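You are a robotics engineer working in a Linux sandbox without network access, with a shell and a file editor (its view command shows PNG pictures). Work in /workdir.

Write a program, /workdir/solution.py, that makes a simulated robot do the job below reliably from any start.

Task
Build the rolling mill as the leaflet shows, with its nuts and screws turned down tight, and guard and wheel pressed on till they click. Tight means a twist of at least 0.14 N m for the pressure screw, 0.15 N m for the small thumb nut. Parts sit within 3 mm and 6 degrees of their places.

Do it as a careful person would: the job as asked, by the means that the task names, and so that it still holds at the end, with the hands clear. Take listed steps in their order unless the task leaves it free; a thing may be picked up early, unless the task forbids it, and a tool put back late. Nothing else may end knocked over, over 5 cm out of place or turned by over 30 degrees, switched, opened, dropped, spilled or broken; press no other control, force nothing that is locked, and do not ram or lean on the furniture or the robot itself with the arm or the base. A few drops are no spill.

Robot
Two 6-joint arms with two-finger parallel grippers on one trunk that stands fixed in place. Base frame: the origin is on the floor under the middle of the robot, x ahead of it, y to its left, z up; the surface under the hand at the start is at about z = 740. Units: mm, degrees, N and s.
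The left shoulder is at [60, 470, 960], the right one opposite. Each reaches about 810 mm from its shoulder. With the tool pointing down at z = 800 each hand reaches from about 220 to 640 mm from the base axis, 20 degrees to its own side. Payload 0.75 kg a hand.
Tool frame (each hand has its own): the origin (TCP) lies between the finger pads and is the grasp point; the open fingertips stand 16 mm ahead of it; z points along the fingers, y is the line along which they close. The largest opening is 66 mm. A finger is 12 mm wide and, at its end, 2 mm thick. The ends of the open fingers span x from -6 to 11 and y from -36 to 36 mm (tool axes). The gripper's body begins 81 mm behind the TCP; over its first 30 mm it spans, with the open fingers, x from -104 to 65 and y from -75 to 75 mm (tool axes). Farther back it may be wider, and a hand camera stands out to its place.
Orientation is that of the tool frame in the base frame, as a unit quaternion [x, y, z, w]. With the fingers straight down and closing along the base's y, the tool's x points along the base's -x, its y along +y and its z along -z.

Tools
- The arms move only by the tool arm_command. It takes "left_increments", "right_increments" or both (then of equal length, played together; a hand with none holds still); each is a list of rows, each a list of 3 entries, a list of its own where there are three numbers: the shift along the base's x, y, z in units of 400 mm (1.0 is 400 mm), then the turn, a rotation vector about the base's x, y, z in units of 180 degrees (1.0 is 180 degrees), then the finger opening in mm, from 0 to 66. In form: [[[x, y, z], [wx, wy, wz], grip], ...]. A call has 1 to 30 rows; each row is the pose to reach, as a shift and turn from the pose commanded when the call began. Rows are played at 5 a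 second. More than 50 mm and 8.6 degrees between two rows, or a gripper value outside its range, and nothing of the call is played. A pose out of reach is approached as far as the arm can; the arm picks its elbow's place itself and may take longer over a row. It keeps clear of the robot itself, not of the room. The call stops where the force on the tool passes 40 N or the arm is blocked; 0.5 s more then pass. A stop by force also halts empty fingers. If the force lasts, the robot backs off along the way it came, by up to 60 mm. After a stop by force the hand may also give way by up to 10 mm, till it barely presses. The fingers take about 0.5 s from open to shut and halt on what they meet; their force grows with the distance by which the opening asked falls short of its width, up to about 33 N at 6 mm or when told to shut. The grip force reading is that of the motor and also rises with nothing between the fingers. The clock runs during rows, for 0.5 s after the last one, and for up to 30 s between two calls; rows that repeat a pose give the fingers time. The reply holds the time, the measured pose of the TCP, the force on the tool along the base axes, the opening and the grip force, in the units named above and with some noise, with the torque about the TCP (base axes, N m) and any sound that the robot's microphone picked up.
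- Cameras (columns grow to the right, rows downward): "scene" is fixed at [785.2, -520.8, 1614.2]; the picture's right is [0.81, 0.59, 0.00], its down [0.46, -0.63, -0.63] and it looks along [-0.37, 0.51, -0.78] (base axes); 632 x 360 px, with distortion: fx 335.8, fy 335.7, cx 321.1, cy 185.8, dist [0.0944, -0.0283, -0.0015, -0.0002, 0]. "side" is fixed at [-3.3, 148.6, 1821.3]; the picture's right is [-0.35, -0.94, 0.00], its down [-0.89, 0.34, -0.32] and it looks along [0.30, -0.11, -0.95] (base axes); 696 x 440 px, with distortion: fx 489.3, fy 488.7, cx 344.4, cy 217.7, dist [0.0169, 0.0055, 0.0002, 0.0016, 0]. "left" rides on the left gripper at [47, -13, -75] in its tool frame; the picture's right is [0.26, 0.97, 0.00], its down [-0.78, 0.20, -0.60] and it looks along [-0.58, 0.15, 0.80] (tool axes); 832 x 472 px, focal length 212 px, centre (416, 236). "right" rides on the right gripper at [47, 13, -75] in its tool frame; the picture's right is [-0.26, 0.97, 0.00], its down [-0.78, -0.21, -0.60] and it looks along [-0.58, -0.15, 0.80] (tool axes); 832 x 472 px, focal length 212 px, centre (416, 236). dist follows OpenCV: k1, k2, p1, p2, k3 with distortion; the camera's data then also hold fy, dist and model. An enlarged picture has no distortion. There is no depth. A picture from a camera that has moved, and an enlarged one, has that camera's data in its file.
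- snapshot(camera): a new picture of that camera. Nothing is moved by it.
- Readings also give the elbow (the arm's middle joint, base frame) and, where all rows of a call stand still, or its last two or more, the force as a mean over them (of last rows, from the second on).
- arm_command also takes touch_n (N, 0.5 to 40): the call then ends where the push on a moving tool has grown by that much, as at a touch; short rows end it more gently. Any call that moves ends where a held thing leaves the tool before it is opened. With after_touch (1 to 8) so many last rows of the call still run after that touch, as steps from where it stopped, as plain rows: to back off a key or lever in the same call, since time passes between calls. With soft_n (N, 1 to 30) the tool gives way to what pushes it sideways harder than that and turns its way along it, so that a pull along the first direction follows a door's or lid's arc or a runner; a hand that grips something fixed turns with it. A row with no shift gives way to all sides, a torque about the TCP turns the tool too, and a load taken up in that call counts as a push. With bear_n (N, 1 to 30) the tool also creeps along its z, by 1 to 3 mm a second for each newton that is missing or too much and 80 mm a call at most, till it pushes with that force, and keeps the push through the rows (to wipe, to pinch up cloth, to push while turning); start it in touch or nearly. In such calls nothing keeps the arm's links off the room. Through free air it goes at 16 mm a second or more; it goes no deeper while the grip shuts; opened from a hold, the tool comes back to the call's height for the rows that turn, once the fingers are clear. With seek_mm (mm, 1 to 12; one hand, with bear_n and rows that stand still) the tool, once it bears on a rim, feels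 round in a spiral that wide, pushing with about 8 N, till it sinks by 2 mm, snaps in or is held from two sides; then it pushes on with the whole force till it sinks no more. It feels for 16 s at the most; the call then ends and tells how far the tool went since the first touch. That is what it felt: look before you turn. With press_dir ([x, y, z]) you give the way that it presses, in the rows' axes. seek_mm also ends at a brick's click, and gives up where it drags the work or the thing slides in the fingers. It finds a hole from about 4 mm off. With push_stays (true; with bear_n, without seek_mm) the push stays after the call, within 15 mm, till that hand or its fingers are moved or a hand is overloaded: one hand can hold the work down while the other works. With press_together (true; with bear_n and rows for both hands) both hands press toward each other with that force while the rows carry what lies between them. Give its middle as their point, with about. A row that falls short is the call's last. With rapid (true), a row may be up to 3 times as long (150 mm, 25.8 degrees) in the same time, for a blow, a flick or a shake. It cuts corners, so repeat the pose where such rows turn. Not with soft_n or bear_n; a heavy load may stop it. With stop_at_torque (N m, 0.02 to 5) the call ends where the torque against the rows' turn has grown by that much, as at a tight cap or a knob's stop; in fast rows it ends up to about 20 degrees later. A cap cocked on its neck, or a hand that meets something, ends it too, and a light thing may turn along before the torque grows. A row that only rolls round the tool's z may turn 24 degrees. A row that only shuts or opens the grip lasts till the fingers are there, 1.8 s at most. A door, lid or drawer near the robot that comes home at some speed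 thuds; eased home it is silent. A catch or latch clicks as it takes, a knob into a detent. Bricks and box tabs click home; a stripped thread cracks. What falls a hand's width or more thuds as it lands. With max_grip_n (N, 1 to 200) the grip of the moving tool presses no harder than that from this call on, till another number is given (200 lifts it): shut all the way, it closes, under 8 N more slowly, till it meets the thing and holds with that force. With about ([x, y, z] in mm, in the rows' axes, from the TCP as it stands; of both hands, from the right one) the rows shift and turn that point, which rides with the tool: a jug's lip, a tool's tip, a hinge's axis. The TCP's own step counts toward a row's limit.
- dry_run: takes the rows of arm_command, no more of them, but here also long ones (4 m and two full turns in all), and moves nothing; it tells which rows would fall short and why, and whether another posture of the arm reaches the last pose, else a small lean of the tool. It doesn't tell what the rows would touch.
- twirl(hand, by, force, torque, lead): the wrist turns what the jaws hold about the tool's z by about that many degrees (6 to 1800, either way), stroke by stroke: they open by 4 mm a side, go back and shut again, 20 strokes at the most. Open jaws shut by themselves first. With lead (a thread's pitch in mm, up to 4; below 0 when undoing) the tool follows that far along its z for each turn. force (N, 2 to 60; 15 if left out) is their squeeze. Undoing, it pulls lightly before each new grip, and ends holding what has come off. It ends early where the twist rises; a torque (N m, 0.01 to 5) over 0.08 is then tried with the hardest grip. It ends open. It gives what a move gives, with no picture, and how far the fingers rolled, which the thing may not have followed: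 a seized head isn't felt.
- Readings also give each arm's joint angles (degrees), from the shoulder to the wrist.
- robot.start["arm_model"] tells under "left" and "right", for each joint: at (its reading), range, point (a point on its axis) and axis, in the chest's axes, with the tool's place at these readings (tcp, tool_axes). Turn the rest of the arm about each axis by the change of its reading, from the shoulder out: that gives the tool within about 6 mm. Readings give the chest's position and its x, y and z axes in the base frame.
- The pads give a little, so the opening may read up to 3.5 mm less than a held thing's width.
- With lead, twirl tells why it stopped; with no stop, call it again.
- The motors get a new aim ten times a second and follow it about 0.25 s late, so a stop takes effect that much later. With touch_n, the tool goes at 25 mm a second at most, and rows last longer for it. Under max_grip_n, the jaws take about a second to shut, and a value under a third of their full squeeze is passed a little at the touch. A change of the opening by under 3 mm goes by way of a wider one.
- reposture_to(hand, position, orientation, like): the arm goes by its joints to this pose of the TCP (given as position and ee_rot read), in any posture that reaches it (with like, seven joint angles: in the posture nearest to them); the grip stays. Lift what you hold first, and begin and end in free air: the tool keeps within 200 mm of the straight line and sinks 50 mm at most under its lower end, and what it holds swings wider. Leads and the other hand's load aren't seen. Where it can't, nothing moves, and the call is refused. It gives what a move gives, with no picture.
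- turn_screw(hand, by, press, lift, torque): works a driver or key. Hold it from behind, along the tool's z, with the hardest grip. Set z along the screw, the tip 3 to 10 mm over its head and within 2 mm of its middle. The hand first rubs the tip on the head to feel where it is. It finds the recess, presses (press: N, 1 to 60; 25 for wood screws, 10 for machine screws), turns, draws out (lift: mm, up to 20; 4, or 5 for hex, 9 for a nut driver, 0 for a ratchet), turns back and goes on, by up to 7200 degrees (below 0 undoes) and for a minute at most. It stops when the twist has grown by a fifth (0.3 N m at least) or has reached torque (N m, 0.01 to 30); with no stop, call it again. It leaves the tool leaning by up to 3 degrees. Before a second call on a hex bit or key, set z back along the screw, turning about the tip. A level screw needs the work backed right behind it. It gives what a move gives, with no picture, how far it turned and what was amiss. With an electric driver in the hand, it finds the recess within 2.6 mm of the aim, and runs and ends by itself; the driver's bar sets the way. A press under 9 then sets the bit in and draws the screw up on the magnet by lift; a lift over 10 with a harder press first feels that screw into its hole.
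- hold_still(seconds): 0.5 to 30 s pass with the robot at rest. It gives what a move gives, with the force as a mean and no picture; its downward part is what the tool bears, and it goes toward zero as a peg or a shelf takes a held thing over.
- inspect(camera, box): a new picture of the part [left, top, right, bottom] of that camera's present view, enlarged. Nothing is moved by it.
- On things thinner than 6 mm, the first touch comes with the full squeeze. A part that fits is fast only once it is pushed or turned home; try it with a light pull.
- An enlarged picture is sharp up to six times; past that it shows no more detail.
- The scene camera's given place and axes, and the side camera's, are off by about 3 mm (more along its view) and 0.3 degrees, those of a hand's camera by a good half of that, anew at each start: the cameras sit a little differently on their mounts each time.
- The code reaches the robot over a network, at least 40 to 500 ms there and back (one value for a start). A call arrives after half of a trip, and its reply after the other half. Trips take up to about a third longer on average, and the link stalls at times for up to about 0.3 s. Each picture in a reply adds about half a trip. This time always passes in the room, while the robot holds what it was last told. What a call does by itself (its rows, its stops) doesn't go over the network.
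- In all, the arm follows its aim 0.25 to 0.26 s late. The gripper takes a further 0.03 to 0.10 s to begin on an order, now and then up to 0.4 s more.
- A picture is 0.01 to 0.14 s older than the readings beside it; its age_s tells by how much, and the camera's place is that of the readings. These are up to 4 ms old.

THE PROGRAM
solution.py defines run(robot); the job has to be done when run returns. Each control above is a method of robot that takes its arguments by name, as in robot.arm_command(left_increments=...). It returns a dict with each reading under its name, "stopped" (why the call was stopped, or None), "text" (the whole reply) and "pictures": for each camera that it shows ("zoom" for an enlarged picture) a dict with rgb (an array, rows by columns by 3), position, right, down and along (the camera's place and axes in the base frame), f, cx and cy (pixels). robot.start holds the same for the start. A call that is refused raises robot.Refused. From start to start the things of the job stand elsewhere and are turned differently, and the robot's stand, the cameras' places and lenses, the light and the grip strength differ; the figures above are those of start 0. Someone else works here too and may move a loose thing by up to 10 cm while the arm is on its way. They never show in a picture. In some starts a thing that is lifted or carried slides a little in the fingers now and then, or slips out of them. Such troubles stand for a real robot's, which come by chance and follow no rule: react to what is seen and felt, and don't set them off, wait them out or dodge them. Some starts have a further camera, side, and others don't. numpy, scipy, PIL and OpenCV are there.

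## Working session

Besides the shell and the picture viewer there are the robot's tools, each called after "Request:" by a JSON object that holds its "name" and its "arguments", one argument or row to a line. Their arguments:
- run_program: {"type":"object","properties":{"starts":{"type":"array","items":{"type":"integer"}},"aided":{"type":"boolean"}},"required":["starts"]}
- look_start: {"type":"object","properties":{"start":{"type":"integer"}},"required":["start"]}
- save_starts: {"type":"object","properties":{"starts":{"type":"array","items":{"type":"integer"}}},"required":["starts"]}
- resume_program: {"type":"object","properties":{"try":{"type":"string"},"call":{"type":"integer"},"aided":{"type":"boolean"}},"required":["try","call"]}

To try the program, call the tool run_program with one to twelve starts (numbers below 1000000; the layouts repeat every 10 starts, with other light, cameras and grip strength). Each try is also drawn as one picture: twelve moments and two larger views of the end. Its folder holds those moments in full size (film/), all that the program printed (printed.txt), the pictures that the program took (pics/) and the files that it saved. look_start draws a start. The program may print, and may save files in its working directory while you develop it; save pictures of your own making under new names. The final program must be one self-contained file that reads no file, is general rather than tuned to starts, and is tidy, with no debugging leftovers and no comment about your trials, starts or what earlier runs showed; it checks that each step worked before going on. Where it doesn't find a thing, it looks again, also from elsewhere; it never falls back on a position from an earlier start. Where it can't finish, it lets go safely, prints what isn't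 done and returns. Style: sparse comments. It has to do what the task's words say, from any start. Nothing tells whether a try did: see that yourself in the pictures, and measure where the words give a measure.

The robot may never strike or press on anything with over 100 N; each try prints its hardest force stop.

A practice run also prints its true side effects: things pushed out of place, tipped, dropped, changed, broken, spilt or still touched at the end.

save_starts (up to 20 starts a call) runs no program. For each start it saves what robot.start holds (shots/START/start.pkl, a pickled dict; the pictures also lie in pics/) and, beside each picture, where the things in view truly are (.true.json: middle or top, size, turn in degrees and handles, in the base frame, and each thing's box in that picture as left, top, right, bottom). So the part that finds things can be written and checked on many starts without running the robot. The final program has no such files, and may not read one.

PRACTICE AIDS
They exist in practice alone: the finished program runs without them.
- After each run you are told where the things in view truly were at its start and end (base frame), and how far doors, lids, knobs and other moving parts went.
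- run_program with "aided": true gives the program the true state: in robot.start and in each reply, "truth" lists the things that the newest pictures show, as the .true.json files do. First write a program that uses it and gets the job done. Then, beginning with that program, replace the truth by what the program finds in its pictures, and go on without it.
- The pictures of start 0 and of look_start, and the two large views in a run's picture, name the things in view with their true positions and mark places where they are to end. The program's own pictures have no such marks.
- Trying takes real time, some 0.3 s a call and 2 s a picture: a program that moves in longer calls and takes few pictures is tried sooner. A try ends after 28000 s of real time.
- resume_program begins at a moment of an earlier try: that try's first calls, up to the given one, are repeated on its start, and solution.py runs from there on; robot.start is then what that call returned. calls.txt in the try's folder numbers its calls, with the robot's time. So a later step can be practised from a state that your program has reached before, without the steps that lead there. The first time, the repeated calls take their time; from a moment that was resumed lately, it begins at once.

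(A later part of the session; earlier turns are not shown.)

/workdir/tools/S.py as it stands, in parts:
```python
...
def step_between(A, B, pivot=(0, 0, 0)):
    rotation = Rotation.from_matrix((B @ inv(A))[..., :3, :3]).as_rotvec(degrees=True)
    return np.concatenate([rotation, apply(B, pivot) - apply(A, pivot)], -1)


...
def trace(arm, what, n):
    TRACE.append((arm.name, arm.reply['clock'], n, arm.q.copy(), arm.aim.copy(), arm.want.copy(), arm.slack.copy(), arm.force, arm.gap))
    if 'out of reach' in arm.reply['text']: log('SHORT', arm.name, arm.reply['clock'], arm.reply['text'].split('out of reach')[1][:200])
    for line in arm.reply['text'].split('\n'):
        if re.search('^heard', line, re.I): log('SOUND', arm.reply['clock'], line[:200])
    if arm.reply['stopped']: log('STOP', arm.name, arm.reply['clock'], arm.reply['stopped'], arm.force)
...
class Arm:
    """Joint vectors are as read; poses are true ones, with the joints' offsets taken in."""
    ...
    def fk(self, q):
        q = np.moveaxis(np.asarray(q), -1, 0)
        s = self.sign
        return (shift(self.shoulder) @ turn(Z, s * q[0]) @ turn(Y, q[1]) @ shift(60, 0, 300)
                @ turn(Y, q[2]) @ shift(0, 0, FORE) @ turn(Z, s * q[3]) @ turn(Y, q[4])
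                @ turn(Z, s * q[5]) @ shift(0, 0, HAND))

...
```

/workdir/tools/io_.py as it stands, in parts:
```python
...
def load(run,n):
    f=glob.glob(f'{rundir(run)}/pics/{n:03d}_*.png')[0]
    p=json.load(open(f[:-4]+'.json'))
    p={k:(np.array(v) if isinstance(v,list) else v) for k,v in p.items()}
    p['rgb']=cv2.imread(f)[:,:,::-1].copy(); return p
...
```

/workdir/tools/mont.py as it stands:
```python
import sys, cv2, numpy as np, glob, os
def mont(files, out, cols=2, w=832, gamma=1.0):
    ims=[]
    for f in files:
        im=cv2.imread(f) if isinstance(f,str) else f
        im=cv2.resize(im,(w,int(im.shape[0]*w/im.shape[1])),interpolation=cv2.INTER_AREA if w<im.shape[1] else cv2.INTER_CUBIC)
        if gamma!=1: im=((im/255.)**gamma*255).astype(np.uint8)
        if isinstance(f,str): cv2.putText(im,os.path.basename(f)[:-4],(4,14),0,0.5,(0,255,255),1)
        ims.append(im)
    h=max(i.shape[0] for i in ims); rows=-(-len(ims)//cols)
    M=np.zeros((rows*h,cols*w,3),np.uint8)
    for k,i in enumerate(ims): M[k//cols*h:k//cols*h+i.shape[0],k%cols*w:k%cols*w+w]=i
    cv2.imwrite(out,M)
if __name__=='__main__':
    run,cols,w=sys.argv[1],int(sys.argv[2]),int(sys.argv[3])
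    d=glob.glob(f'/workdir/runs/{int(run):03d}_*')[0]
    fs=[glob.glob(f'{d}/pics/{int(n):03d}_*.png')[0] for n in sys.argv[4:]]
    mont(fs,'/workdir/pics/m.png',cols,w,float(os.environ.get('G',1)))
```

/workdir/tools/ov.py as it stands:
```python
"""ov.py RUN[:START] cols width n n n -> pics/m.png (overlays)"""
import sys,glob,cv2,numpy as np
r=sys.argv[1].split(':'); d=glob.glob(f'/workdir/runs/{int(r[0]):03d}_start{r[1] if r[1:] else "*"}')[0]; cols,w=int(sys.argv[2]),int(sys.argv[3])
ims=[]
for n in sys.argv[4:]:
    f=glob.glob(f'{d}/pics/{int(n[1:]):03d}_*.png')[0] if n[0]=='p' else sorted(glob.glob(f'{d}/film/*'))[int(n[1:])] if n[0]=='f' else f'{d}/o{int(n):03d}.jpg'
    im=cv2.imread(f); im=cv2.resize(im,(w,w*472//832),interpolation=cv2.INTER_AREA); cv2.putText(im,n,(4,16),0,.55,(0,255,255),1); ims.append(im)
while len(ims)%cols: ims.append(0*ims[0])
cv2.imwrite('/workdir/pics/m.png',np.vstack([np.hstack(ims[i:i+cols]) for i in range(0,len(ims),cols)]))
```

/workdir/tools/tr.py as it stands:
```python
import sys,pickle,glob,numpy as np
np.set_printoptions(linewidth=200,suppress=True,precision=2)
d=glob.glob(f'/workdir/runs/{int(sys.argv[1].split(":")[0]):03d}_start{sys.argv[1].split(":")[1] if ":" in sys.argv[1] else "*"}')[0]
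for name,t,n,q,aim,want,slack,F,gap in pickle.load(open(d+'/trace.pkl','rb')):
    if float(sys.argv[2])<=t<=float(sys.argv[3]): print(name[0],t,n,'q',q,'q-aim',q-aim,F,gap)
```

Request:
{"name": "run_program", "arguments": {
  "starts": [43,47,48,52]
}}

```text
start 43: the program ran to its end; ended at 3310 s after 2368 calls; force stops 5, the hardest at 40 N; side effects: hand wheel on the floor; picture: runs/039_start43/film.png
truly, at the start (base frame, mm): mill frame middle [592.0, -21.0, 810.0], turned 90.0 degrees; long roller middle [559.0, 260.0, 773.0], turned 0.0 degrees; short roller middle [622.0, 274.0, 773.0], turned 0.0 degrees; half bearing middle [445.0, 124.0, 748.0], turned -179.0 degrees; double bearing middle [651.0, 162.0, 765.0], turned -168.0 degrees; half bearing middle [493.0, 330.0, 757.0], turned -90.0 degrees; feed table middle [412.0, -12.0, 773.0], turned 62.0 degrees; cheek yoke middle [632.0, -444.0, 749.0], turned 70.0 degrees; half bearing middle [396.0, 246.0, 757.0], turned 87.0 degrees; double bearing middle [348.0, 138.0, 756.0], turned 22.0 degrees; half bearing middle [421.0, 330.0, 757.0], turned -90.0 degrees; feed table middle [547.0, -246.0, 782.0], turned -21.0 degrees; cheek yoke middle [458.0, -383.0, 762.0], turned -24.0 degrees; pressure screw middle [397.0, 75.0, 770.0], turned 87.0 degrees; small thumb nut middle [389.0, -83.0, 747.0], turned -175.0 degrees; small thumb nut middle [465.0, -130.0, 749.0], turned -153.0 degrees
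truly, at the end (base frame, mm): mill frame middle [370.0, -11.0, 811.0], turned 101.0 degrees; long roller middle [367.0, 6.0, 799.0], turned -168.0 degrees; short roller middle [368.0, -6.0, 832.0], turned 10.0 degrees; half bearing middle [359.0, 45.0, 791.0], turned 101.0 degrees; double bearing middle [376.0, -44.0, 817.0], turned -79.0 degrees; half bearing middle [358.0, 46.0, 840.0], turned 101.0 degrees; feed table middle [425.0, 11.0, 790.0], turned 101.0 degrees; cheek yoke middle [375.0, -43.0, 864.0], turned 101.0 degrees; half bearing middle [377.0, -45.0, 793.0], turned 101.0 degrees; double bearing middle [359.0, 45.0, 815.0], turned 101.0 degrees; half bearing middle [375.0, -44.0, 842.0], turned -79.0 degrees; feed table middle [311.0, -11.0, 788.0], turned -79.0 degrees; cheek yoke middle [358.0, 46.0, 862.0], turned 102.0 degrees; pressure screw middle [358.0, 46.0, 879.0], turned 48.0 degrees; small thumb nut middle [342.0, -50.0, 875.0], turned 89.0 degrees; small thumb nut middle [408.0, -37.0, 877.0], turned 38.0 degrees
FAILED 19 a wheel was not found
END 19 1

start 47: the program ran to its end; ended at 2990 s after 1622 calls; force stops 0; side effects: none; picture: runs/039_start47/film.png
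truly, at the start (base frame, mm): mill frame middle [444.0, 111.0, 810.0], turned -93.0 degrees; long roller middle [459.0, 360.0, 773.0], turned 0.0 degrees; short roller middle [522.0, 374.0, 773.0], turned 0.0 degrees; half bearing middle [617.0, 447.0, 748.0], turned -79.0 degrees; double bearing middle [569.0, 240.0, 762.0], turned 22.0 degrees; half bearing middle [393.0, 430.0, 757.0], turned -90.0 degrees; feed table middle [323.0, -141.0, 782.0], turned -133.0 degrees; cheek yoke middle [442.0, -367.0, 749.0], turned -147.0 degrees; half bearing middle [314.0, 382.0, 757.0], turned 128.0 degrees; double bearing middle [395.0, 229.0, 761.0], turned -158.0 degrees; half bearing middle [321.0, 430.0, 757.0], turned -90.0 degrees; feed table middle [281.0, 72.0, 773.0], turned -161.0 degrees; cheek yoke middle [433.0, -135.0, 758.0], turned -160.0 degrees; pressure screw middle [456.0, -52.0, 779.0], turned 55.0 degrees; small thumb nut middle [298.0, -320.0, 747.0], turned 90.0 degrees; small thumb nut middle [487.0, -170.0, 756.0], turned -82.0 degrees
truly, at the end (base frame, mm): mill frame middle [401.0, 131.0, 810.0], turned -84.0 degrees; long roller middle [403.0, 111.0, 799.0], turned 6.0 degrees; short roller middle [402.0, 124.0, 832.0], turned 6.0 degrees; half bearing middle [407.0, 73.0, 792.0], turned -84.0 degrees; double bearing middle [407.0, 73.0, 816.0], turned 96.0 degrees; half bearing middle [397.0, 164.0, 841.0], turned -84.0 degrees; feed table middle [344.0, 113.0, 789.0], turned -84.0 degrees; cheek yoke middle [406.0, 73.0, 863.0], turned 96.0 degrees; half bearing middle [398.0, 164.0, 792.0], turned 96.0 degrees; double bearing middle [398.0, 164.0, 816.0], turned 96.0 degrees; half bearing middle [407.0, 73.0, 841.0], turned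 96.0 degrees; feed table middle [460.0, 125.0, 789.0], turned 96.0 degrees; cheek yoke middle [397.0, 164.0, 863.0], turned -83.0 degrees; pressure screw middle [397.0, 164.0, 880.0], turned 32.0 degrees; small thumb nut middle [373.0, 70.0, 875.0], turned -115.0 degrees; small thumb nut middle [364.0, 161.0, 875.0], turned -25.0 degrees
FAILED 19 there is no way to bring a wheel to its place
END 19 1

start 48: the program ran to its end; ended at 4168 s after 2426 calls; force stops 1, the hardest at 40 N; side effects: none; picture: runs/039_start48/film.png
truly, at the start (base frame, mm): mill frame middle [500.0, 56.0, 810.0], turned -118.0 degrees; long roller middle [522.0, 288.0, 773.0], turned 0.0 degrees; short roller middle [585.0, 302.0, 773.0], turned 0.0 degrees; half bearing middle [345.0, 30.0, 748.0], turned -144.0 degrees; double bearing middle [534.0, 444.0, 756.0], turned -77.0 degrees; half bearing middle [456.0, 359.0, 757.0], turned -90.0 degrees; feed table middle [524.0, -113.0, 782.0], turned 109.0 degrees; cheek yoke middle [451.0, -250.0, 765.0], turned -69.0 degrees; half bearing middle [318.0, 147.0, 748.0], turned -12.0 degrees; double bearing middle [315.0, -43.0, 756.0], turned -59.0 degrees; half bearing middle [384.0, 359.0, 757.0], turned -90.0 degrees; feed table middle [571.0, -405.0, 773.0], turned -67.0 degrees; cheek yoke middle [386.0, -408.0, 749.0], turned -124.0 degrees; pressure screw middle [301.0, -235.0, 770.0], turned -166.0 degrees; small thumb nut middle [399.0, -129.0, 756.0], turned 73.0 degrees; small thumb nut middle [326.0, 86.0, 747.0], turned -149.0 degrees
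truly, at the end (base frame, mm): mill frame middle [345.0, 10.0, 810.0], turned -102.0 degrees; long roller middle [341.0, -9.0, 799.0], turned 168.0 degrees; short roller middle [344.0, 3.0, 832.0], turned -12.0 degrees; half bearing middle [333.0, -47.0, 792.0], turned 78.0 degrees; double bearing middle [352.0, 42.0, 816.0], turned 78.0 degrees; half bearing middle [333.0, -47.0, 841.0], turned 78.0 degrees; feed table middle [286.0, 10.0, 789.0], turned -102.0 degrees; cheek yoke middle [352.0, 42.0, 863.0], turned -102.0 degrees; half bearing middle [352.0, 43.0, 792.0], turned 78.0 degrees; double bearing middle [333.0, -47.0, 816.0], turned -102.0 degrees; half bearing middle [352.0, 42.0, 841.0], turned 78.0 degrees; feed table middle [400.0, -14.0, 789.0], turned -102.0 degrees; cheek yoke middle [334.0, -46.0, 863.0], turned -103.0 degrees; pressure screw middle [352.0, 42.0, 880.0], turned 138.0 degrees; small thumb nut middle [366.0, -54.0, 875.0], turned 32.0 degrees; small thumb nut middle [300.0, -39.0, 875.0], turned -115.0 degrees
FAILED 16 there is no way to bring a nut to its place
END 19 1

start 52: the program ran to its end; ended at 2803 s after 1785 calls; force stops 1, the hardest at 40 N; side effects: none; picture: runs/039_start52/film.png
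truly, at the start (base frame, mm): mill frame middle [526.0, 96.0, 810.0], turned -95.0 degrees; long roller middle [509.0, 310.0, 773.0], turned 0.0 degrees; short roller middle [572.0, 324.0, 773.0], turned 0.0 degrees; half bearing middle [665.0, 345.0, 748.0], turned 151.0 degrees; double bearing middle [465.0, 456.0, 752.0], turned 78.0 degrees; half bearing middle [443.0, 380.0, 757.0], turned -90.0 degrees; feed table middle [497.0, -150.0, 782.0], turned 15.0 degrees; cheek yoke middle [470.0, -67.0, 749.0], turned -89.0 degrees; half bearing middle [394.0, 121.0, 748.0], turned 62.0 degrees; double bearing middle [352.0, 286.0, 765.0], turned -163.0 degrees; half bearing middle [371.0, 380.0, 757.0], turned -90.0 degrees; feed table middle [327.0, -386.0, 773.0], turned -94.0 degrees; cheek yoke middle [434.0, -367.0, 749.0], turned 104.0 degrees; pressure screw middle [560.0, -48.0, 770.0], turned -111.0 degrees; small thumb nut middle [339.0, 159.0, 747.0], turned 166.0 degrees; small thumb nut middle [664.0, -184.0, 747.0], turned -125.0 degrees
truly, at the end (base frame, mm): mill frame middle [360.0, 36.0, 810.0], turned -87.0 degrees; long roller middle [361.0, 18.0, 799.0], turned 3.0 degrees; short roller middle [361.0, 31.0, 832.0], turned 3.0 degrees; half bearing middle [358.0, 70.0, 792.0], turned -87.0 degrees; double bearing middle [359.0, 70.0, 816.0], turned 93.0 degrees; half bearing middle [363.0, -21.0, 841.0], turned 93.0 degrees; feed table middle [303.0, 21.0, 789.0], turned -87.0 degrees; cheek yoke middle [359.0, 70.0, 863.0], turned 93.0 degrees; half bearing middle [363.0, -21.0, 792.0], turned -87.0 degrees; double bearing middle [363.0, -21.0, 816.0], turned 93.0 degrees; half bearing middle [359.0, 70.0, 841.0], turned 93.0 degrees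; feed table middle [419.0, 27.0, 789.0], turned 93.0 degrees; cheek yoke middle [364.0, -21.0, 863.0], turned 93.0 degrees; pressure screw middle [364.0, -21.0, 880.0], turned -123.0 degrees; small thumb nut middle [325.0, 68.0, 875.0], turned -162.0 degrees; small thumb nut middle [393.0, 71.0, 875.0], turned -133.0 degrees
END 20 0
```

```bash
cd /workdir; for s in 43 47 48 52; do echo "== $s"; W=110 tools/T 39 $s; done
```

```text
== 43
106:haul 91.71 stay [632.41] (([49.92]), ([374., 0.]), 99, ['feed table', 'pressure screw', 'nut'], [[[-0.8, 0
201:STOP right 272.80 row 6 : the force on the tool passed its limit at 40 N (the readings are from after the 
202:STOP left 272.80 row 6 : the force on the tool passed its limit at 40 N (the readings are from after the s
204:STOP right 274.00 row 4 : the force on the tool passed its limit at 40 N (the readings are from after the 
205:STOP left 274.00 row 4 : the force on the tool passed its limit at 40 N (the readings are from after the s
207:STOP right 275.30 row 4 : the force on the tool passed its limit at 40 N (the readings are from after the 
208:STOP left 275.30 row 4 : the force on the tool passed its limit at 40 N (the readings are from after the s
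210:STOP right 276.70 row 4 : the force on the tool passed its limit at 40 N (the readings are from after the 
211:STOP left 276.70 row 4 : the force on the tool passed its limit at 40 N (the readings are from after the s
216:haul 83.97 stay [544.68] (([56.42]), ([374., 0.]), 101, ['yoke'], [[[-0.8, 0.0, -0.6], [45.5, 31.0, 78.0]]
221:lost yoke [323.56 -93.71 791.24]
222:TROUBLE the yoke is not where it was
224:haul 76.97 stay [545.85] (([56.42]), ([374., 0.]), 101, [], [[[-0.8, 0.0, -0.6], [45.5, 31.0, 78.0]], [[0.
246:haul 39.58 stay [62.58] None
<285:0@409> <355:1@506> <427:2@613> <460:3@653> <494:4@700> 506:STOP left 721.40 row 6 : the force on the tool passed its limit at 40 N (the readings are from after the s
507:TROUBLE the left arm met something on its way
<574:5@809> <605:6@850> 659:UNSEAT half bearing
660:TROUBLE the half bearing is not in its place
<691:7@943> <722:8@978> <758:9@1019> 806:SOUND 1077.20 heard: snap
808:SOUND 1079.20 heard: pop
809:UNSEAT guard
810:TROUBLE the guard is not in its place
825:SOUND 1104.10 heard: snap
827:SOUND 1107.70 heard: pop
855:SOUND 1133.80 heard: snap
<862:10@1140> <904:11@1188> <939:12@1233> <1037:13@1434> <1090:14@1591> <1140:15@1729> <1203:16@1910> <1301:17@2095> <1354:18@2231> 1405:SOUND 2290.30 heard: thud
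1445:UNSEAT wheel
1446:TROUBLE the wheel is not in its place
1452:TROUBLE the frame was not found
1456:TROUBLE the frame was not found
1460:TROUBLE the frame was not found
1463:lost wheel [352.47 87.68 801.64]
1464:TROUBLE there is no way to bring a wheel to its place
1848:TROUBLE a wheel was not found
2124:TROUBLE a wheel was not found
2405:TROUBLE a wheel was not found
2406:FAILED 19 wheel a wheel was not found

== 47
152:haul 60.76 stay [136.84] (([44.9]), ([407., 121.]), -84, ['double bearing'], [[[0.8, 0.0, -0.6], [-45.5, -
195:haul 31.03 stay [45.03] None
<235:0@383> <273:1@438> <338:2@532> <414:3@644> <444:4@695> <501:5@782> <540:6@840> <572:7@891> <604:8@944> <638:9@998> 714:SOUND 1134.40 heard: snap
717:SOUND 1137.20 heard: pop
718:UNSEAT guard
719:TROUBLE the guard is not in its place
730:SOUND 1165.10 heard: snap
732:SOUND 1169.10 heard: pop
773:SOUND 1219.80 heard: pop
775:TROUBLE the guard does not go home
836:SOUND 1320.90 heard: snap
<838:10@1328> <880:11@1396> 894:TROUBLE the fingers have missed the yoke
899:lost yoke [ 438.86 -134.61 758.35]
900:TROUBLE the yoke is not where it was
<996:12@1606> <1071:13@1815> <1144:14@2032> <1201:15@2214> 1203:lost nut [ 498.13 -169.24 754.58]
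1204:TROUBLE the nut is not where it was
<1270:16@2426> <1321:17@2596> <1370:18@2754> 1482:TROUBLE the wheel does not go in
1495:lost wheel [ 517.02 -253.97 793.53]
1518:TROUBLE there is no way to bring a wheel to its place
1522:TROUBLE there is no way to bring a wheel to its place
1526:TROUBLE there is no way to bring a wheel to its place
1530:TROUBLE there is no way to bring a wheel to its place
1534:TROUBLE there is no way to bring a wheel to its place
1538:TROUBLE there is no way to bring a wheel to its place
1542:TROUBLE there is no way to bring a wheel to its place
1543:FAILED 19 wheel there is no way to bring a wheel to its place

== 48
128:haul 83.68 stay [355.27] (([35.99]), ([341., 0.]), -100, ['feed table', 'double bearing', 'half bearing', 
169:lost half bearing [344.06 30.97 752.82]
170:TROUBLE the half bearing is not where it was
187:haul 72.86 stay [358.77] (([39.17]), ([341., 0.]), -100, ['half bearing', 'nut', 'nut'], [[[0.0, 0.6, -0.8
283:haul 28.95 stay [42.95] None
<331:0@540> <377:1@604> <427:2@672> <459:3@720> <489:4@776> <527:5@826> <560:6@878> <601:7@945> <631:8@995> <669:9@1052> 740:SOUND 1162.70 heard: snap
741:SOUND 1163.90 heard: pop
743:TROUBLE the guard does not go home
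809:SOUND 1258.90 heard: pop
811:TROUBLE the guard does not go home
887:SOUND 1387.40 heard: pop
888:TROUBLE the guard does not go home
958:SOUND 1487.30 heard: pop
959:TROUBLE the guard does not go home
1014:SOUND 1567.20 heard: snap
<1021:10@1575> <1075:11@1643> <1107:12@1681> <1176:13@1865> 1229:UNSEAT nut
1230:TROUBLE the nut is not in its place
1234:lost nut [299.57 -35.2 873.17]
1235:TROUBLE the nut is not where it was
<1312:14@2139> 1359:STOP left 2247.70 row 14 : the force on the tool passed its limit at 40 N (the readings are from after th
1360:TROUBLE the nut does not get tight
<1378:15@2337> 1507:lost nut [737.16 139.4 759.3 ]
1508:TROUBLE there is no way to bring a nut to its place
1653:TROUBLE a nut was not found
1784:lost nut [741.56 144.08 757.68]
1785:TROUBLE there is no way to bring a nut to its place
1928:lost nut [740.92 144.03 758.03]
1929:TROUBLE there is no way to bring a nut to its place
2074:TROUBLE a nut was not found
2099:lost nut [731.38 153.49 757.72]
2100:TROUBLE there is no way to bring a nut to its place
2117:lost nut [717.98 135.54 759.4 ]
2118:TROUBLE there is no way to bring a nut to its place
2149:TROUBLE there is no way to bring a nut to its place
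2150:FAILED 16 nut there is no way to bring a nut to its place
<2202:17@3935> <2261:18@4115> 2288:SOUND 4156.50 heard: snap
<2291:19@4162> 
== 52
391:haul 73.91 stay [358.5] (([42.26]), ([363., 22.]), -86, ['guard', 'half bearing'], [[[0.8, 0.0, -0.6], [-4
459:haul 31.75 stay [45.75] None
462:lost half bearing [426.42 234.12 756.66]
463:TROUBLE the half bearing is not where it was
526:TROUBLE the half bearing cannot be fitted as it is held
<578:0@773> <631:1@841> <687:2@908> 720:TROUBLE the double bearing does not go home
761:TROUBLE the double bearing does not go home
<804:3@1090> 837:STOP left 1149.40 row 7 : the held thing left the tool [ 9.3 -9.8 2. ]
838:TROUBLE the double bearing is not in the fingers
839:lost double bearing [486.86 67.19 795.26]
<918:4@1247> <953:5@1291> <1003:6@1356> <1039:7@1409> 1065:STOP right 1453.60 row 3 : the force on the tool passed its limit at 40 N (the readings are from after th
<1101:8@1510> <1141:9@1560> 1213:SOUND 1662.20 heard: snap
<1215:10@1668> <1251:11@1708> <1305:12@1789> <1364:13@1961> <1419:14@2107> <1486:15@2287> 1504:STOP left 2307.50 row 7 : the held thing left the tool [-3.3 1.5 0.5]
1505:TROUBLE the nut is not in the fingers
1506:lost nut [337.33 159.38 788.39]
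<1567:16@2450> <1626:17@2598> <1675:18@2751> 1702:SOUND 2792.40 heard: snap
<1705:19@2798> 
```

```bash
cd /workdir && G="spot\|creep" W=170 tools/P 39 43 1354 1466; echo; echo ====47; G="spot\|creep\|righted\|frame" W=170 tools/P 39 47 1370 1520
```

```text
DONE 18 pressure screw 2231.60
route wheel 4.98 right seat 2231.60
 examine wheel 0.76 [0.77 0.97 0. 1.] [0.33 -0.89 -0.53 -0.9 -0.36 2.5]
 righted wheel 41.93 42.11
 [o237]pick right wheel [616.73 -357.16 796.82] cost 1.34 2.96 0.65 tilt 19.88 open 24.20 12.20 askew 0 lead 84.04
 gap 11.80 [-16.6 -2.6 0.1]
 righted wheel 30.77 60.00
 held wheel 0.78 0.49 [0.42 20.33 0.26 7.05 -0. 4.84] 11.80
 [o238] righted wheel 15.95 60.00
 held wheel 0.76 0.51 [-0.39 0.64 0.07 -0.05 0.29 -0.16] 11.80
 [o239] frame 0.72 0.24 [-0.92 -1.32 -0.53 -2.06 2.34 -0.78]
 [o240] [o241] engage wheel (0, 0) in 7.75 of 9 [0.07 3.58] [3.2 23.2 -10.4]
 engage wheel (0, 0) in 7.75 of 9 [0.07 3.58] [3.2 23.2 -10.4]
 righted wheel -36.88 60.00
 held wheel 0.53 0.56 [-2.32 8.8 0.39 3.55 1.47 1.15] 11.80
 [o242] righted wheel 42.01 23.12
 held wheel 0.72 0.55 [1.9 9.69 -1.03 9.97 -1.05 0.46] 11.80
 [o243] righted wheel 42.33 60.00
 held wheel 0.73 0.66 [0.23 1.37 -0.09 2.08 -0.15 0.18] 11.80
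 [o244] frame 0.74 0.23 [-0.76 -1.23 -0.59 -1.97 2.05 -0.74]
 [o245] [o246] engage wheel (0, 0) in 8.25 of 9 [-0.97 4.49] [2.3 22. -10.1]
 engage wheel (0, 0) in 8.25 of 9 [-0.97 4.49] [2.3 22. -10.1]
 righted wheel 6.01 60.00
 held wheel 0.43 0.65 [0.31 0.15 0.87 -1.45 -1.01 2.25] 12.10
 [o247] press [0.23 -0.75 0.73 -0.71 2.25 4.92] [3.2 20.8 -10.1] 12.40
 press [0.14 -0.75 0.68 -0.88 2.63 4.97] [1.5 20.7 -9.9] 12.40
 in wheel early 0.00 short -2.89 [0.29 -0.73 0.64 0.6 -2.73 5.64] [0.4 2.4 -2.7] False
SOUND 2290.30 heard: thud
press wheel 0 5 [-1.56 inf] [-0.04 -0.73 -0.68]
 frame 0.71 0.09 [-0.3 -1.43 -0.65 -1.73 2.07 -0.93]
 [o248] [o249] press [0.21 0.05 -0.08 -0.23 0.33 0.1] [-9. 7.9 4.9] 17.10
 press [0.29 -0.01 -0.06 -0.05 -0.53 0.39] [-7.8 7.4 5.4] 17.10
 press [0.29 -0.01 -0.06 0.86 0.14 -0.53] [-8.4 7.3 4.9] 17.10
 press [0.2 -0.01 -0.23 0.06 0.19 -0.55] [-7.8 7.3 5.6] 17.10
 press [0.17 0.03 -0.15 -0.14 0.25 -0.56] [-8. 7.8 5.2] 17.10
 press [0.17 0.04 -0.15 -0.35 0.2 -0.78] [-8.5 7.8 5.2] 17.10
 press [0.16 0.04 -0.16 -0.45 0.46 -0.79] [-8.2 8.4 5.1] 17.10
 press [0.19 0.01 -0.24 -0.27 -0.49 -0.6] [-8.4 7.7 5.2] 17.10
 press [0.19 0.01 -0.24 0.22 0.07 0.09] [-8. 7.4 4.8] 17.10
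 press [0.28 0.02 -0.07 0.21 -0.18 0.28] [-7.6 7.4 5.5] 17.10
 pressed [0.28 0.02 -0.07 4.05 -19.8 0.49] [-7.6 7.4 5.5] False
 frame 0.65 0.07 [0.48 -0.42 -0.71 -1.54 3.12 2.74]
 [o250] [o251] [o252]gauge wheel [0.18 0.17 0.15 0.16 0.15] 0.86 [-0.47 0.69 -1.06 -0.14 0.12 0.07] ray 44.56
 frame 0.58 0.13 [-0.18 -0.48 -0.71 -1.61 1.59 -1.98]
 [o253] [o254] [o255]gauge wheel [0.16 0.2 0.15 0.13 0.11] 1.00 [0.5 0.41 0.21 3.87 0.1 0.01] ray 8.34
 frame 0.72 0.20 [-0.52 -1.25 -0.42 -1.21 1.47 -2.75]
 [o256] [o257] [o258]gauge wheel [0.17 0.15 0.14 0.14 0.11] 1.00 [-0.54 -0.37 -0.4 -0.14 0.11 -0.03] ray 39.64
 frame 0.45 0.21 [-0.85 -0.86 -1.02 -2.68 3.25 1.66]
 [o259] [o260] [o261]gauge wheel [0.18 0.2 0.2 0.19 0.18] 0.98 [0.06 0.03 -0.77 7.85 0.06 0.11] ray 34.15
UNSEAT wheel
TROUBLE the wheel is not in its place
find [0.31, 0.25, 0.21, 0.26, 0.23, 0.16]
find [0.26, 0.26, 0.22, 0.21, 0.2, 0.26]
find [0.26, 0.2, 0.2, 0.2, 0.27, 0.23]
find [0.21, 0.26, 0.21, 0.18, 0.22, 0.25]
find [0.0, 0.0, 0.04, 0.0, 0.0, 0.04]
TROUBLE the frame was not found
find [0.23, 0.28, 0.23, 0.2, 0.23, 0.18]
find [0.26, 0.22, 0.19, 0.23, 0.17, 0.2]
find [0.12, 0.18, 0.12, 0.13, 0.2, 0.11]
TROUBLE the frame was not found
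find [0.18, 0.24, 0.0, 0.17, 0.23, 0.0]
find [0.26, 0.28, 0.25, 0.28, 0.28, 0.26]
find [0.15, 0.15, 0.23, 0.17, 0.16, 0.26]
TROUBLE the frame was not found
find [0.22, 0.49, 0.08, 0.23, 0.3, 0.0]
lost wheel [352.47 87.68 801.64]
TROUBLE there is no way to bring a wheel to its place

====47
DONE 18 pressure screw 2754.10
route wheel 3.86 right seat 2484.60
 examine wheel 0.82 [0.83 0.98 0. 1.] [0.1 -0.28 -0.08 -1.16 0.06 4.11]
 [o209]pick right wheel [519.07 -254.22 798.65] cost 0.65 2.55 0.65 tilt 22.56 open 24.20 12.20 askew 0 lead 96.78
 gap 11.50 [-10.8 -6.5 3.4]
 held wheel 0.82 0.64 [-0.04 -1.49 0.24 0.97 -0.37 1.03] 11.50
 [o210] [o211] [o212] engage wheel (0, 0) in -10.41 of 9 [0.1 0.61] [-3.2 -12. 4.1]
 held wheel 0.84 0.65 [0.02 -1.86 0.02 -0.05 -0.02 0.08] 11.50
 [o213] [o214] [o215] engage wheel (0, 0) in -24.34 of 9 [-0.47 -0.33] [-4.1 -9.9 3.6]
 held wheel 0.84 0.65 [0.02 -1.16 -0.01 -0.13 -0.02 0.1] 11.50
 [o216] [o217] [o218] engage wheel (1.2, 0) in -36.75 of 9 [-0.73 -0.76] [0. 0.5 0.3]
 held wheel 0.85 0.65 [0.05 -1.04 0.04 0.07 -0.01 -0.01] 11.50
 [o219] [o220] [o221] engage wheel (-1.2, 0) in -44.46 of 9 [-0.13 0.09] [-2.7 -9.5 2.7]
 held wheel 0.85 0.65 [0. -0.79 -0.04 -0.1 0.01 0.04] 11.50
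 [o222] [o223] [o224] engage wheel (0, 1) in -52.97 of 9 [-1.17 0.12] [-2.6 -13. 4.3]
 held wheel 0.84 0.65 [0.02 -0.41 0.02 -0.05 -0.01 0.07] 11.50
 [o225] [o226] [o227] engage wheel (0, -1) in -59.94 of 9 [0.86 -0.71] [-0.2 -3.8 3.2]
 held wheel 0.83 0.65 [0.02 -0.42 0.02 -0.06 -0.02 0.06] 11.50
 [o228] [o229] [o230] engage wheel (2.2, 0) in -72.27 of 9 [0.77 0.01] [-1.7 -8.6 3.4]
 held wheel 0.85 0.65 [0.04 -0.67 0.03 -0.07 -0. 0.08] 11.50
 [o231]TROUBLE the wheel does not go in
 held wheel 0.82 0.66 [-0.16 0.13 -0.21 -0.3 0.11 0.16] 11.50
 [o232]set down wheel [-0.02 0.5 0.04 -1.87 0.21 -4.68] [-0.2 3.5 9.1]
 examine wheel 0.11 [0.31 0.21 0.25 0.88] [-0.56 -5.01 1.52 0.56 -0.18 -2.65]
 [o233]lost wheel [517.02 -253.97 793.53]
 examine wheel 0.86 [0.9 0.99 0.04 1.] [1.31 0.13 -3.86 -0.39 -0.9 3.7]
 [o234]TROUBLE there is no way to bring a wheel to its place
 examine wheel 0.86 [0.9 0.99 0.04 1.] [0.2 0.06 -0.62 -0.53 -0.03 -0.14]
```

```bash
cd /workdir && G="spot\|righted" W=170 tools/P 39 47 1382 1405; python3 tools/tr.py 39:47 2785 2812; python3 tools/ov.py 39:43 4 480 237 238 239 241 242 243 244 246 247 249
```

```text
 gap 11.50 [-10.8 -6.5 3.4]
 held wheel 0.82 0.64 [-0.04 -1.49 0.24 0.97 -0.37 1.03] 11.50
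 [o210] frame 0.81 0.17 [-0.11 -0.06 0.09 0.14 0.71 0.25]
 [o211] [o212] creep [-0.01 0.5 -1.39 -1.42 -3.83 1.48] [-3.4 -17. 3.9]
 creep [0.11 0.5 -1.66 -0.53 -4.33 0.41] [-2.7 -17. 3.7]
 creep [0.12 0.3 -1.41 -0.19 -3.44 1.39] [-1.8 -7.9 2.9]
 creep [-0.32 0.27 -1.56 0.94 -6.49 -0.52] [-2.9 -9.6 3.7]
 creep [-0.21 0.18 -1.53 0.96 -6.29 -0.42] [-1.4 -8.9 3.7]
 creep [-0.21 0.02 -1.27 0.29 -4.97 0.31] [-0.8 -7.4 3.9]
 creep [-0.06 -0.12 -1.33 0.42 -4.87 0.54] [-0.3 -2.3 2.4]
 creep [-0.66 0.01 -1.1 -0.15 -5.1 -0.43] [-3.2 -12. 4.1]
 engage wheel (0, 0) in -10.41 of 9 [0.1 0.61] [-3.2 -12. 4.1]
 held wheel 0.84 0.65 [0.02 -1.86 0.02 -0.05 -0.02 0.08] 11.50
 [o213] frame 0.77 0.19 [-0.13 -0.03 0.07 -0.1 0.88 0.2]
 [o214] [o215] creep [-0.75 -0.04 -1.47 0.66 -7.43 0.27] [-3.6 -14.8 4.9]
 creep [-0.75 -0.19 -1.47 0.68 -7.06 0.49] [-3.7 -14.1 3.8]
r 2787.9 19 q [ 72.57  44.86  85.98 -69.83  50.75 -65.94] q-aim [ 0.1  -0.03  0.28  2.43  1.4  -1.73] [ -5.2 -13.9   4.9] 11.5
r 2792.5 2 q [ 72.79  45.62  85.3  -70.55  51.11 -64.91] q-aim [ 0.08 -0.03  0.38  2.01  0.82 -1.53] [ -3.4 -17.    3.9] 11.5
r 2793.8 2 q [ 73.01  46.45  84.15 -70.63  51.66 -64.77] q-aim [ 0.04  0.09  0.14  2.19  0.86 -1.38] [ -2.7 -17.    3.7] 11.5
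r 2795.2 2 q [ 73.02  46.42  84.17 -70.95  51.58 -64.74] q-aim [ 0.06  0.02  0.02  2.09  0.71 -1.45] [-1.8 -7.9  2.9] 11.5
r 2796.6 2 q [ 73.15  47.12  83.48 -71.14  52.17 -64.86] q-aim [-0.09  0.06  0.2   2.01  0.82 -1.52] [-2.9 -9.6  3.7] 11.5
r 2797.9 2 q [ 73.17  47.12  83.54 -71.36  52.12 -64.62] q-aim [-0.12  0.05  0.25  1.91  0.68 -1.34] [-1.4 -8.9  3.7] 11.5
r 2799.2 2 q [ 73.29  47.11  83.52 -71.57  52.1  -64.6 ] q-aim [-0.04  0.02  0.23  1.77  0.6  -1.23] [-0.8 -7.4  3.9] 11.5
r 2800.6 2 q [ 73.31  47.15  83.53 -71.8   52.13 -64.26] q-aim [-0.01  0.04  0.24  1.55  0.64 -0.78] [-0.3 -2.3  2.4] 11.5
r 2801.9 2 q [ 73.34  47.21  83.47 -71.47  52.25 -65.05] q-aim [ 0.04  0.1   0.18  1.82  0.81 -1.22] [ -3.2 -12.    4.1] 11.5
r 2804.2 7 q [ 72.64  45.19  88.72 -74.3   51.05 -61.66] q-aim [ 0.35  2.82 -0.69  2.23  1.45 -1.81] [  4.9  17.9 -10.4] 11.5
r 2808.8 2 q [ 72.81  45.49  87.73 -74.39  51.64 -61.64] q-aim [-0.01  0.05  0.34  2.32  0.75 -1.67] [ -3.6 -14.8   4.9] 11.5
r 2810.3 2 q [ 72.85  45.57  87.64 -74.53  51.75 -61.54] q-aim [ 0.03  0.1   0.29  2.19  0.88 -1.79] [ -3.7 -14.1   3.8] 11.5
r 2811.7 2 q [ 72.94  45.57  87.57 -74.73  51.68 -60.9 ] q-aim [ 0.11  0.1   0.23  1.94  0.87 -1.3 ] [ -1.9 -10.    3.5] 11.5
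```

View /workdir/pics/m.png

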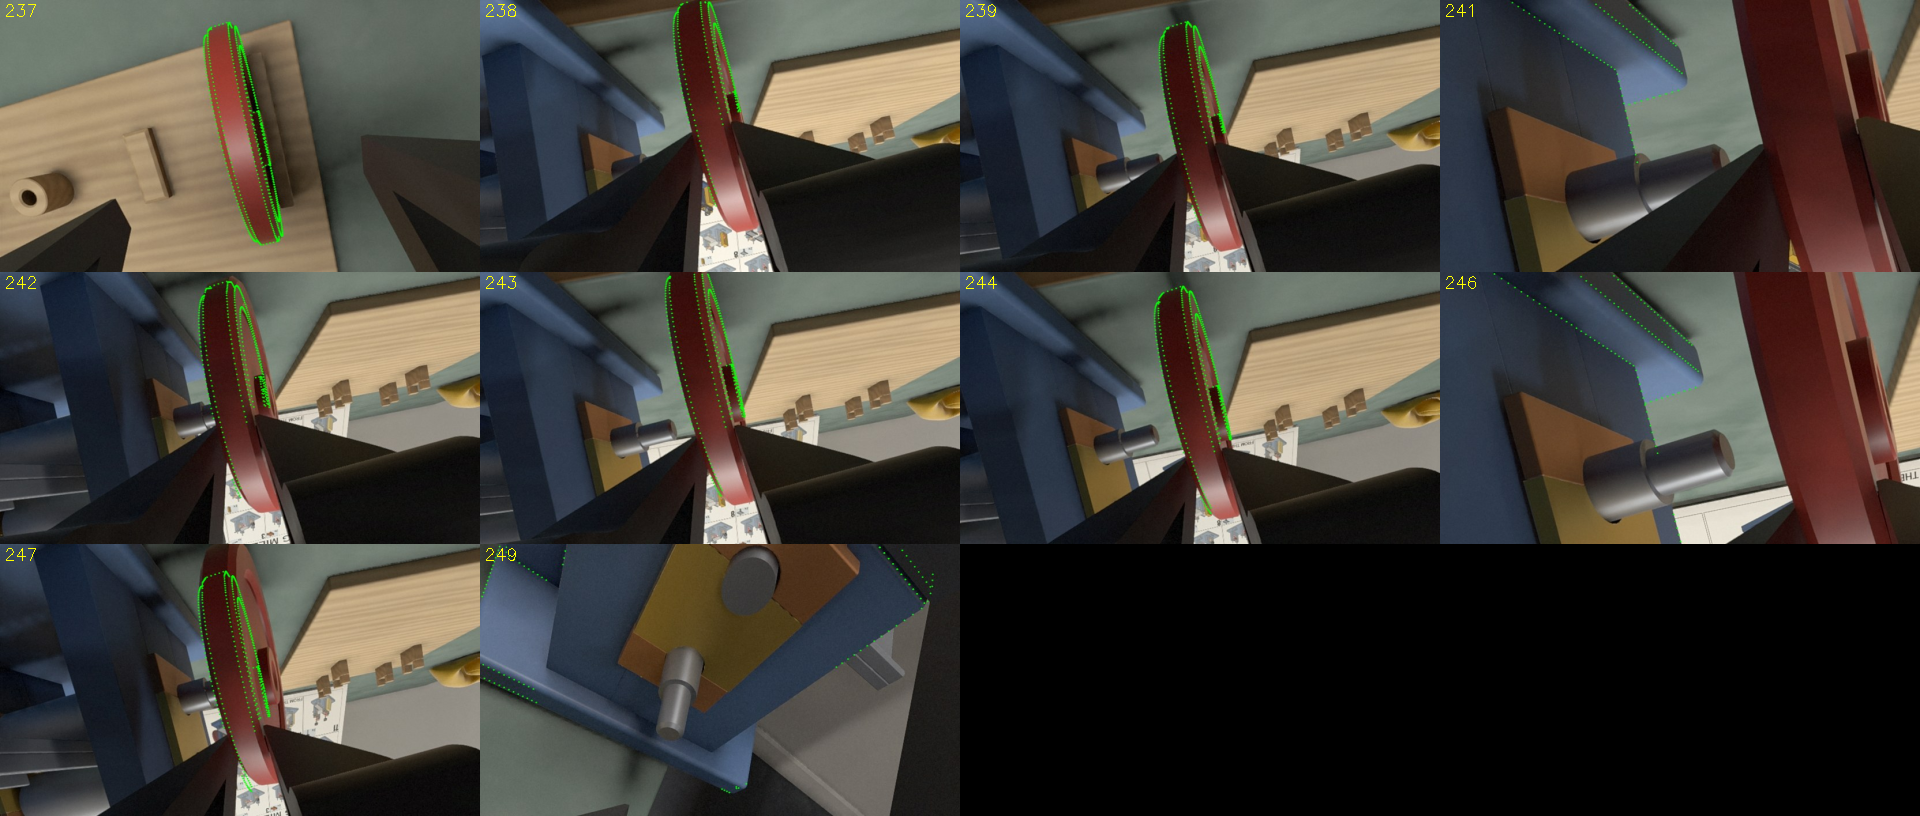

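```bash
cd /workdir/tools && cat > t34.py <<'E'
import sys,pickle,glob,numpy as np,os,types
np.set_printoptions(linewidth=200,suppress=True,precision=2)
D=[]
for d in sorted(glob.glob('/workdir/runs/03[6-9]_start*')):
    if not os.path.exists(d+'/trace.pkl'): continue
    for name,t,n,q,aim,want,slack,F,gap in pickle.load(open(d+'/trace.pkl','rb')):
        if n>=2 and abs(q-aim).max()<5 and (n>12 or n==2): D.append(np.r_[q,q-aim,gap,slack,n])
D=np.array(D); r=np.radians
lever=np.sin(r(D[:,3]))*np.sin(r(D[:,4]))*np.sin(r(D[:,1]+D[:,2]))
for key,m in (('open',D[:,12]>33),('wheel',(D[:,12]>11)&(D[:,12]<12.3)),('roller',(D[:,12]>30)&(D[:,12]<32)),('nut',(D[:,12]>21)&(D[:,12]<22.5)),('bearing',(D[:,12]>24)&(D[:,12]<25.2)),('yoke',(D[:,12]>19)&(D[:,12]<20))):
    print(key)
    for a,b in ((-1,-.6),(-.6,-.4),(-.4,-.2),(-.2,.2),(.2,.4),(.4,.6),(.6,1)):
        k=m&(lever>a)&(lever<b)
        if k.sum()>5: print('  ',a,b,k.sum(),'q4',np.percentile(D[k,9],[10,50,90]),'q5',np.percentile(D[k,10],[10,50,90]),'q6',np.percentile(D[k,11],[10,50,90]))
E
python3 t34.py; python3 tr.py 39:47 2756 2790
```

```text
open
   -1 -0.6 21 q4 [0.01 0.17 0.42] q5 [-0.43 -0.11  0.29] q6 [-0.27  0.01  0.33]
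   -0.6 -0.4 197 q4 [-0.27  0.22  0.76] q5 [-0.54 -0.04  0.43] q6 [-0.55 -0.    0.52]
   -0.4 -0.2 288 q4 [-0.26  0.23  0.84] q5 [-0.53  0.09  0.82] q6 [-0.89 -0.16  0.43]
   -0.2 0.2 2710 q4 [-0.35  0.05  0.59] q5 [-0.36  0.15  0.86] q6 [-0.73 -0.09  0.54]
   0.2 0.4 481 q4 [-1.09 -0.26  0.37] q5 [-0.18  0.32  1.21] q6 [-0.38  0.17  1.05]
   0.4 0.6 375 q4 [-1.4  -0.47  0.06] q5 [-0.49  0.1   1.2 ] q6 [-0.23  0.31  1.48]
   0.6 1 63 q4 [-0.95 -0.39  0.13] q5 [-0.28  0.3   1.03] q6 [-0.17  0.2   0.94]
wheel
   -1 -0.6 27 q4 [0.43 0.73 0.93] q5 [-0.41 -0.11  0.35] q6 [-0.32 -0.06  0.21]
   -0.6 -0.4 73 q4 [0.38 1.83 2.4 ] q5 [-0.06  0.46  0.84] q6 [-1.8  -1.27  0.21]
   -0.4 -0.2 9 q4 [0.22 0.76 1.34] q5 [-0.24  1.9   2.39] q6 [-1.18 -0.57 -0.1 ]
   0.2 0.4 8 q4 [-0.7  -0.29 -0.19] q5 [-0.5  -0.21  0.15] q6 [-0.46 -0.06  0.17]
   0.4 0.6 14 q4 [-0.85 -0.72 -0.2 ] q5 [-0.67 -0.24  0.33] q6 [-0.65 -0.13  0.25]
roller
   -1 -0.6 32 q4 [0.93 1.47 1.75] q5 [-0.74 -0.43  0.15] q6 [-1.31 -0.61  0.16]
   -0.6 -0.4 65 q4 [0.3  1.39 1.9 ] q5 [-0.39  0.12  0.64] q6 [-1.34 -0.84  0.29]
   -0.4 -0.2 73 q4 [0.11 0.58 1.48] q5 [-0.44  0.11  0.68] q6 [-1.19 -0.35  0.07]
   -0.2 0.2 242 q4 [-0.16  0.26  0.61] q5 [-0.12  0.42  0.92] q6 [-0.68 -0.22  0.24]
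   0.2 0.4 37 q4 [-1.03 -0.23  0.21] q5 [-1.1  -0.19  0.78] q6 [-0.19  0.16  1.26]
   0.4 0.6 30 q4 [-1.52 -0.42  0.07] q5 [-0.27  0.2   0.85] q6 [-0.24  0.24  0.75]
   0.6 1 8 q4 [-1.71 -1.56 -1.33] q5 [0.24 0.34 0.48] q6 [0.34 0.7  0.88]
nut
   -0.6 -0.4 9 q4 [-0.02  0.46  0.81] q5 [1.5  2.49 2.73] q6 [-0.76 -0.6  -0.37]
   -0.4 -0.2 28 q4 [0.07 0.26 0.63] q5 [-0.21  0.2   2.  ] q6 [-0.39 -0.19  0.19]
   -0.2 0.2 572 q4 [-0.26  0.02  0.44] q5 [-0.38  0.08  0.63] q6 [-0.8  -0.06  0.75]
   0.2 0.4 18 q4 [-0.64 -0.28 -0.01] q5 [-0.51  0.29  0.96] q6 [-0.03  0.4   0.54]
   0.4 0.6 7 q4 [-0.28 -0.08 -0.  ] q5 [-0.42 -0.12  0.23] q6 [-0.09  0.08  0.34]
bearing
   -1 -0.6 41 q4 [0.15 0.56 0.93] q5 [-0.29  0.1   0.45] q6 [-0.66 -0.25  0.05]
   -0.6 -0.4 126 q4 [0.   0.35 0.97] q5 [-0.17  0.22  0.97] q6 [-0.87 -0.21  0.19]
   -0.4 -0.2 166 q4 [-0.16  0.32  0.94] q5 [-0.35  0.32  1.92] q6 [-1.01 -0.26  0.27]
   -0.2 0.2 228 q4 [-0.35  0.12  0.57] q5 [-0.32  0.19  1.01] q6 [-0.61 -0.09  0.32]
   0.2 0.4 63 q4 [-0.58 -0.28  0.04] q5 [-0.54 -0.26  0.21] q6 [-0.05  0.19  0.48]
   0.4 0.6 6 q4 [-0.29 -0.09  0.01] q5 [0.32 0.99 1.34] q6 [0.18 0.32 0.51]
yoke
   -1 -0.6 203 q4 [0.3  0.72 1.07] q5 [0.18 0.74 1.28] q6 [-1.08 -0.61 -0.13]
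   -0.6 -0.4 40 q4 [0.1  0.57 1.21] q5 [-0.23  0.16  1.53] q6 [-1.15 -0.21  0.21]
   -0.4 -0.2 73 q4 [0.06 0.35 0.6 ] q5 [-0.39  0.29  0.74] q6 [-0.57 -0.26  0.29]
   -0.2 0.2 116 q4 [-0.41  0.14  0.49] q5 [-0.4  -0.01  0.46] q6 [-0.66 -0.11  0.35]
   0.2 0.4 26 q4 [-1.61 -0.66  0.04] q5 [-0.4   0.24  1.48] q6 [-0.36  0.57  1.37]
   0.6 1 13 q4 [-1.   -0.81 -0.75] q5 [-0.28  0.08  0.49] q6 [0.04 0.3  0.7 ]
l 2759.4 19 q [ -7.97 -31.12 131.58  -2.72  80.41  -9.22] q-aim [-0.08  0.82 -0.11 -0.08 -0.15 -0.11] [8.1 0.8 2.5] 66.0
r 2763.8 17 q [ 16.96  -2.27 117.73 -15.6   57.28 -79.58] q-aim [-0.48  0.06 -0.37  0.7   2.48 -0.43] [-10.6  -3.7  -0.3] 66.0
r 2767.9 16 q [  35.31   17.17  109.23  -25.48   39.1  -128.91] q-aim [ 0.18 -0.32  0.32 -0.38  2.02  0.48] [-7.8 -6.3  2.4] 66.0
r 2771.2 3 q [  35.23   18.12  109.14  -26.09   37.88 -127.87] q-aim [ 0.46 -0.35  0.21 -0.24  2.    0.4 ] [-10.1  -6.6   3.6] 24.5
r 2772.6 2 q [  34.74   19.36  109.11  -26.34   36.76 -127.8 ] q-aim [ 0.39 -0.39  0.19 -0.43  1.99  0.58] [-8.2 -4.4  3. ] 24.5
r 2773.9 2 q [  34.63   19.6   109.04  -26.14   36.18 -127.69] q-aim [ 0.33 -0.3  -0.   -0.64  1.83  0.93] [-6.4 -2.4  4.6] 24.5
r 2775.2 2 q [  34.44   20.73  109.04  -26.4    35.2  -127.59] q-aim [ 0.36 -0.31  0.15 -0.87  1.81  1.06] [-7.3 -4.6  3.6] 24.5
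r 2776.6 2 q [  34.25   21.82  109.04  -26.49   34.31 -127.77] q-aim [ 0.39 -0.35  0.37 -0.65  1.97  0.77] [-10.4  -6.1   3.7] 24.5
r 2777.9 2 q [  34.03   23.04  108.52  -26.79   33.34 -127.61] q-aim [ 0.39 -0.25  0.21 -0.27  2.2   0.46] [-9.8 -6.6  4.6] 24.5
r 2779.3 2 q [  33.75   24.18  108.04  -26.9    32.48 -127.56] q-aim [ 0.34 -0.2   0.04  0.29  2.29 -0.07] [-10.   -5.3   3.5] 24.5
r 2780.7 1 q [  33.71   24.31  107.98  -27.08   32.32 -127.54] q-aim [ 0.29 -0.08 -0.02  0.11  2.13 -0.05] [-10.8  -6.5   3.4] 11.5
r 2783.1 7 q [  33.84   19.72  106.9   -23.98   37.9  -131.45] q-aim [ 0.42  2.23  0.61 -0.68  1.27  0.77] [ -0.4  -1.4 -11.8] 11.5
r 2787.9 19 q [ 72.57  44.86  85.98 -69.83  50.75 -65.94] q-aim [ 0.1  -0.03  0.28  2.43  1.4  -1.73] [ -5.2 -13.9   4.9] 11.5
```

```bash
cd /workdir/tools && cat > t35.py <<'E'
from off import *
np.set_printoptions(linewidth=200,suppress=True,precision=1)
st=pickle.load(open('/workdir/shots/0/start.pkl','rb')); arms={n:Arm(types.SimpleNamespace(start=st),n) for n in('left','right')}
d=f'/workdir/runs/{int(sys.argv[1]):03d}_start{sys.argv[2]}'
tr=pickle.load(open(d+'/trace.pkl','rb'))
for name,t,n,q,aim,want,slack,F,gap in tr:
    if name[0]==sys.argv[3] and float(sys.argv[4])<t<float(sys.argv[5]) and n>=int(sys.argv[6]):
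        a=arms[name]; m=aim.copy(); m[:3]=q[:3]
        print(t,n,step_between(a.fk(m),a.fk(q))[:3],(q-aim),round(gap))
E
python3 t35.py 39 47 r 1300 2790 13 | cut -c1-100 | awk 'NR%2==0'; grep -n "settle" ../runs/039_start47/log.txt | tail -12
```

```text
1359.7 17 [ 0.1  0.8 -0.6] [-0.4 -0.4  0.9  0.5  0.6  0.6] 19
1368.0 16 [-2.1  1.5 -0.7] [ 0.   1.1 -2.2  1.1  2.4 -1.2] 19
1404.8 15 [-0.2  1.4  0.7] [-0.1  2.  -0.9  0.8  0.8 -1.3] 66
1453.0 18 [0.  0.8 0.4] [-0.5 -0.5  0.6  0.6  0.7 -0.5] 66
1486.0 17 [0.3 1.  0.4] [-0.1  2.4 -0.2  0.6  0.8 -0.6] 20
1532.1 16 [ 0.4 -0.1  0.2] [-0.   1.7  1.1  0.1 -0.4 -0.1] 20
1555.6 20 [0.8 0.9 0.8] [-1.1  0.6 -0.9  0.6  0.9 -1. ] 66
1848.0 19 [-0.6  2.  -0.5] [-0.7 -0.1 -0.1  1.2  1.8 -0.3] 22
1867.8 16 [-2.   0.4 -0.3] [ 0.1 -0.5 -1.4  0.1  1.9 -0.7] 22
1899.5 16 [-0.4  2.   0.4] [-0.2  2.4 -2.1  0.9  1.8 -1. ] 66
2287.1 16 [0.7 0.  0.3] [-0.3 -0.9  1.3  0.7 -0.6 -0.6] 22
2301.2 13 [0.8 0.6 1. ] [-1.1  0.5 -0.8  0.7  0.7 -1.2] 66
2763.8 17 [-0.5  2.5 -0.5] [-0.5  0.1 -0.4  0.7  2.5 -0.4] 66
2787.9 19 [-1.5  0.9 -1.5] [ 0.1 -0.   0.3  2.4  1.4 -1.7] 12
1069: settle [ 0.01 -0.12 0.81 0.3 -0.39 -0.11] [ 0.09 0.1 0.33 -0.81 -0.21 -1.01] 1778.50
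1142: settle [ 0.01 0.02 0.94 0.1 -0.2 0.2 ] [ 0.07 0.14 -0. -0.4 0.09 -0.4 ] 1998.40
1198: settle [-0.11 -0.01 0.46 -0.19 -0.2 -0.08] [ 0.13 -0.08 0.34 0.48 0.21 -0.13] 2177.90
1268: settle [-0.07 -0.13 0.48 0.21 -0.18 -0.19] [ 0.11 0.04 0.14 -0.32 0.39 -0.22] 2396.80
1319: settle [-0.24 0.08 0.49 -0.28 -0.61 0.05] [-0.15 -0.17 0.17 0.41 -0.09 -0.09] 2579.70
1368: settle [-0.07 -0.05 1.3 0.21 0.01 -0.09] [ 0.16 0.03 0.32 -0.33 0.5 -0.33] 2738.30
```

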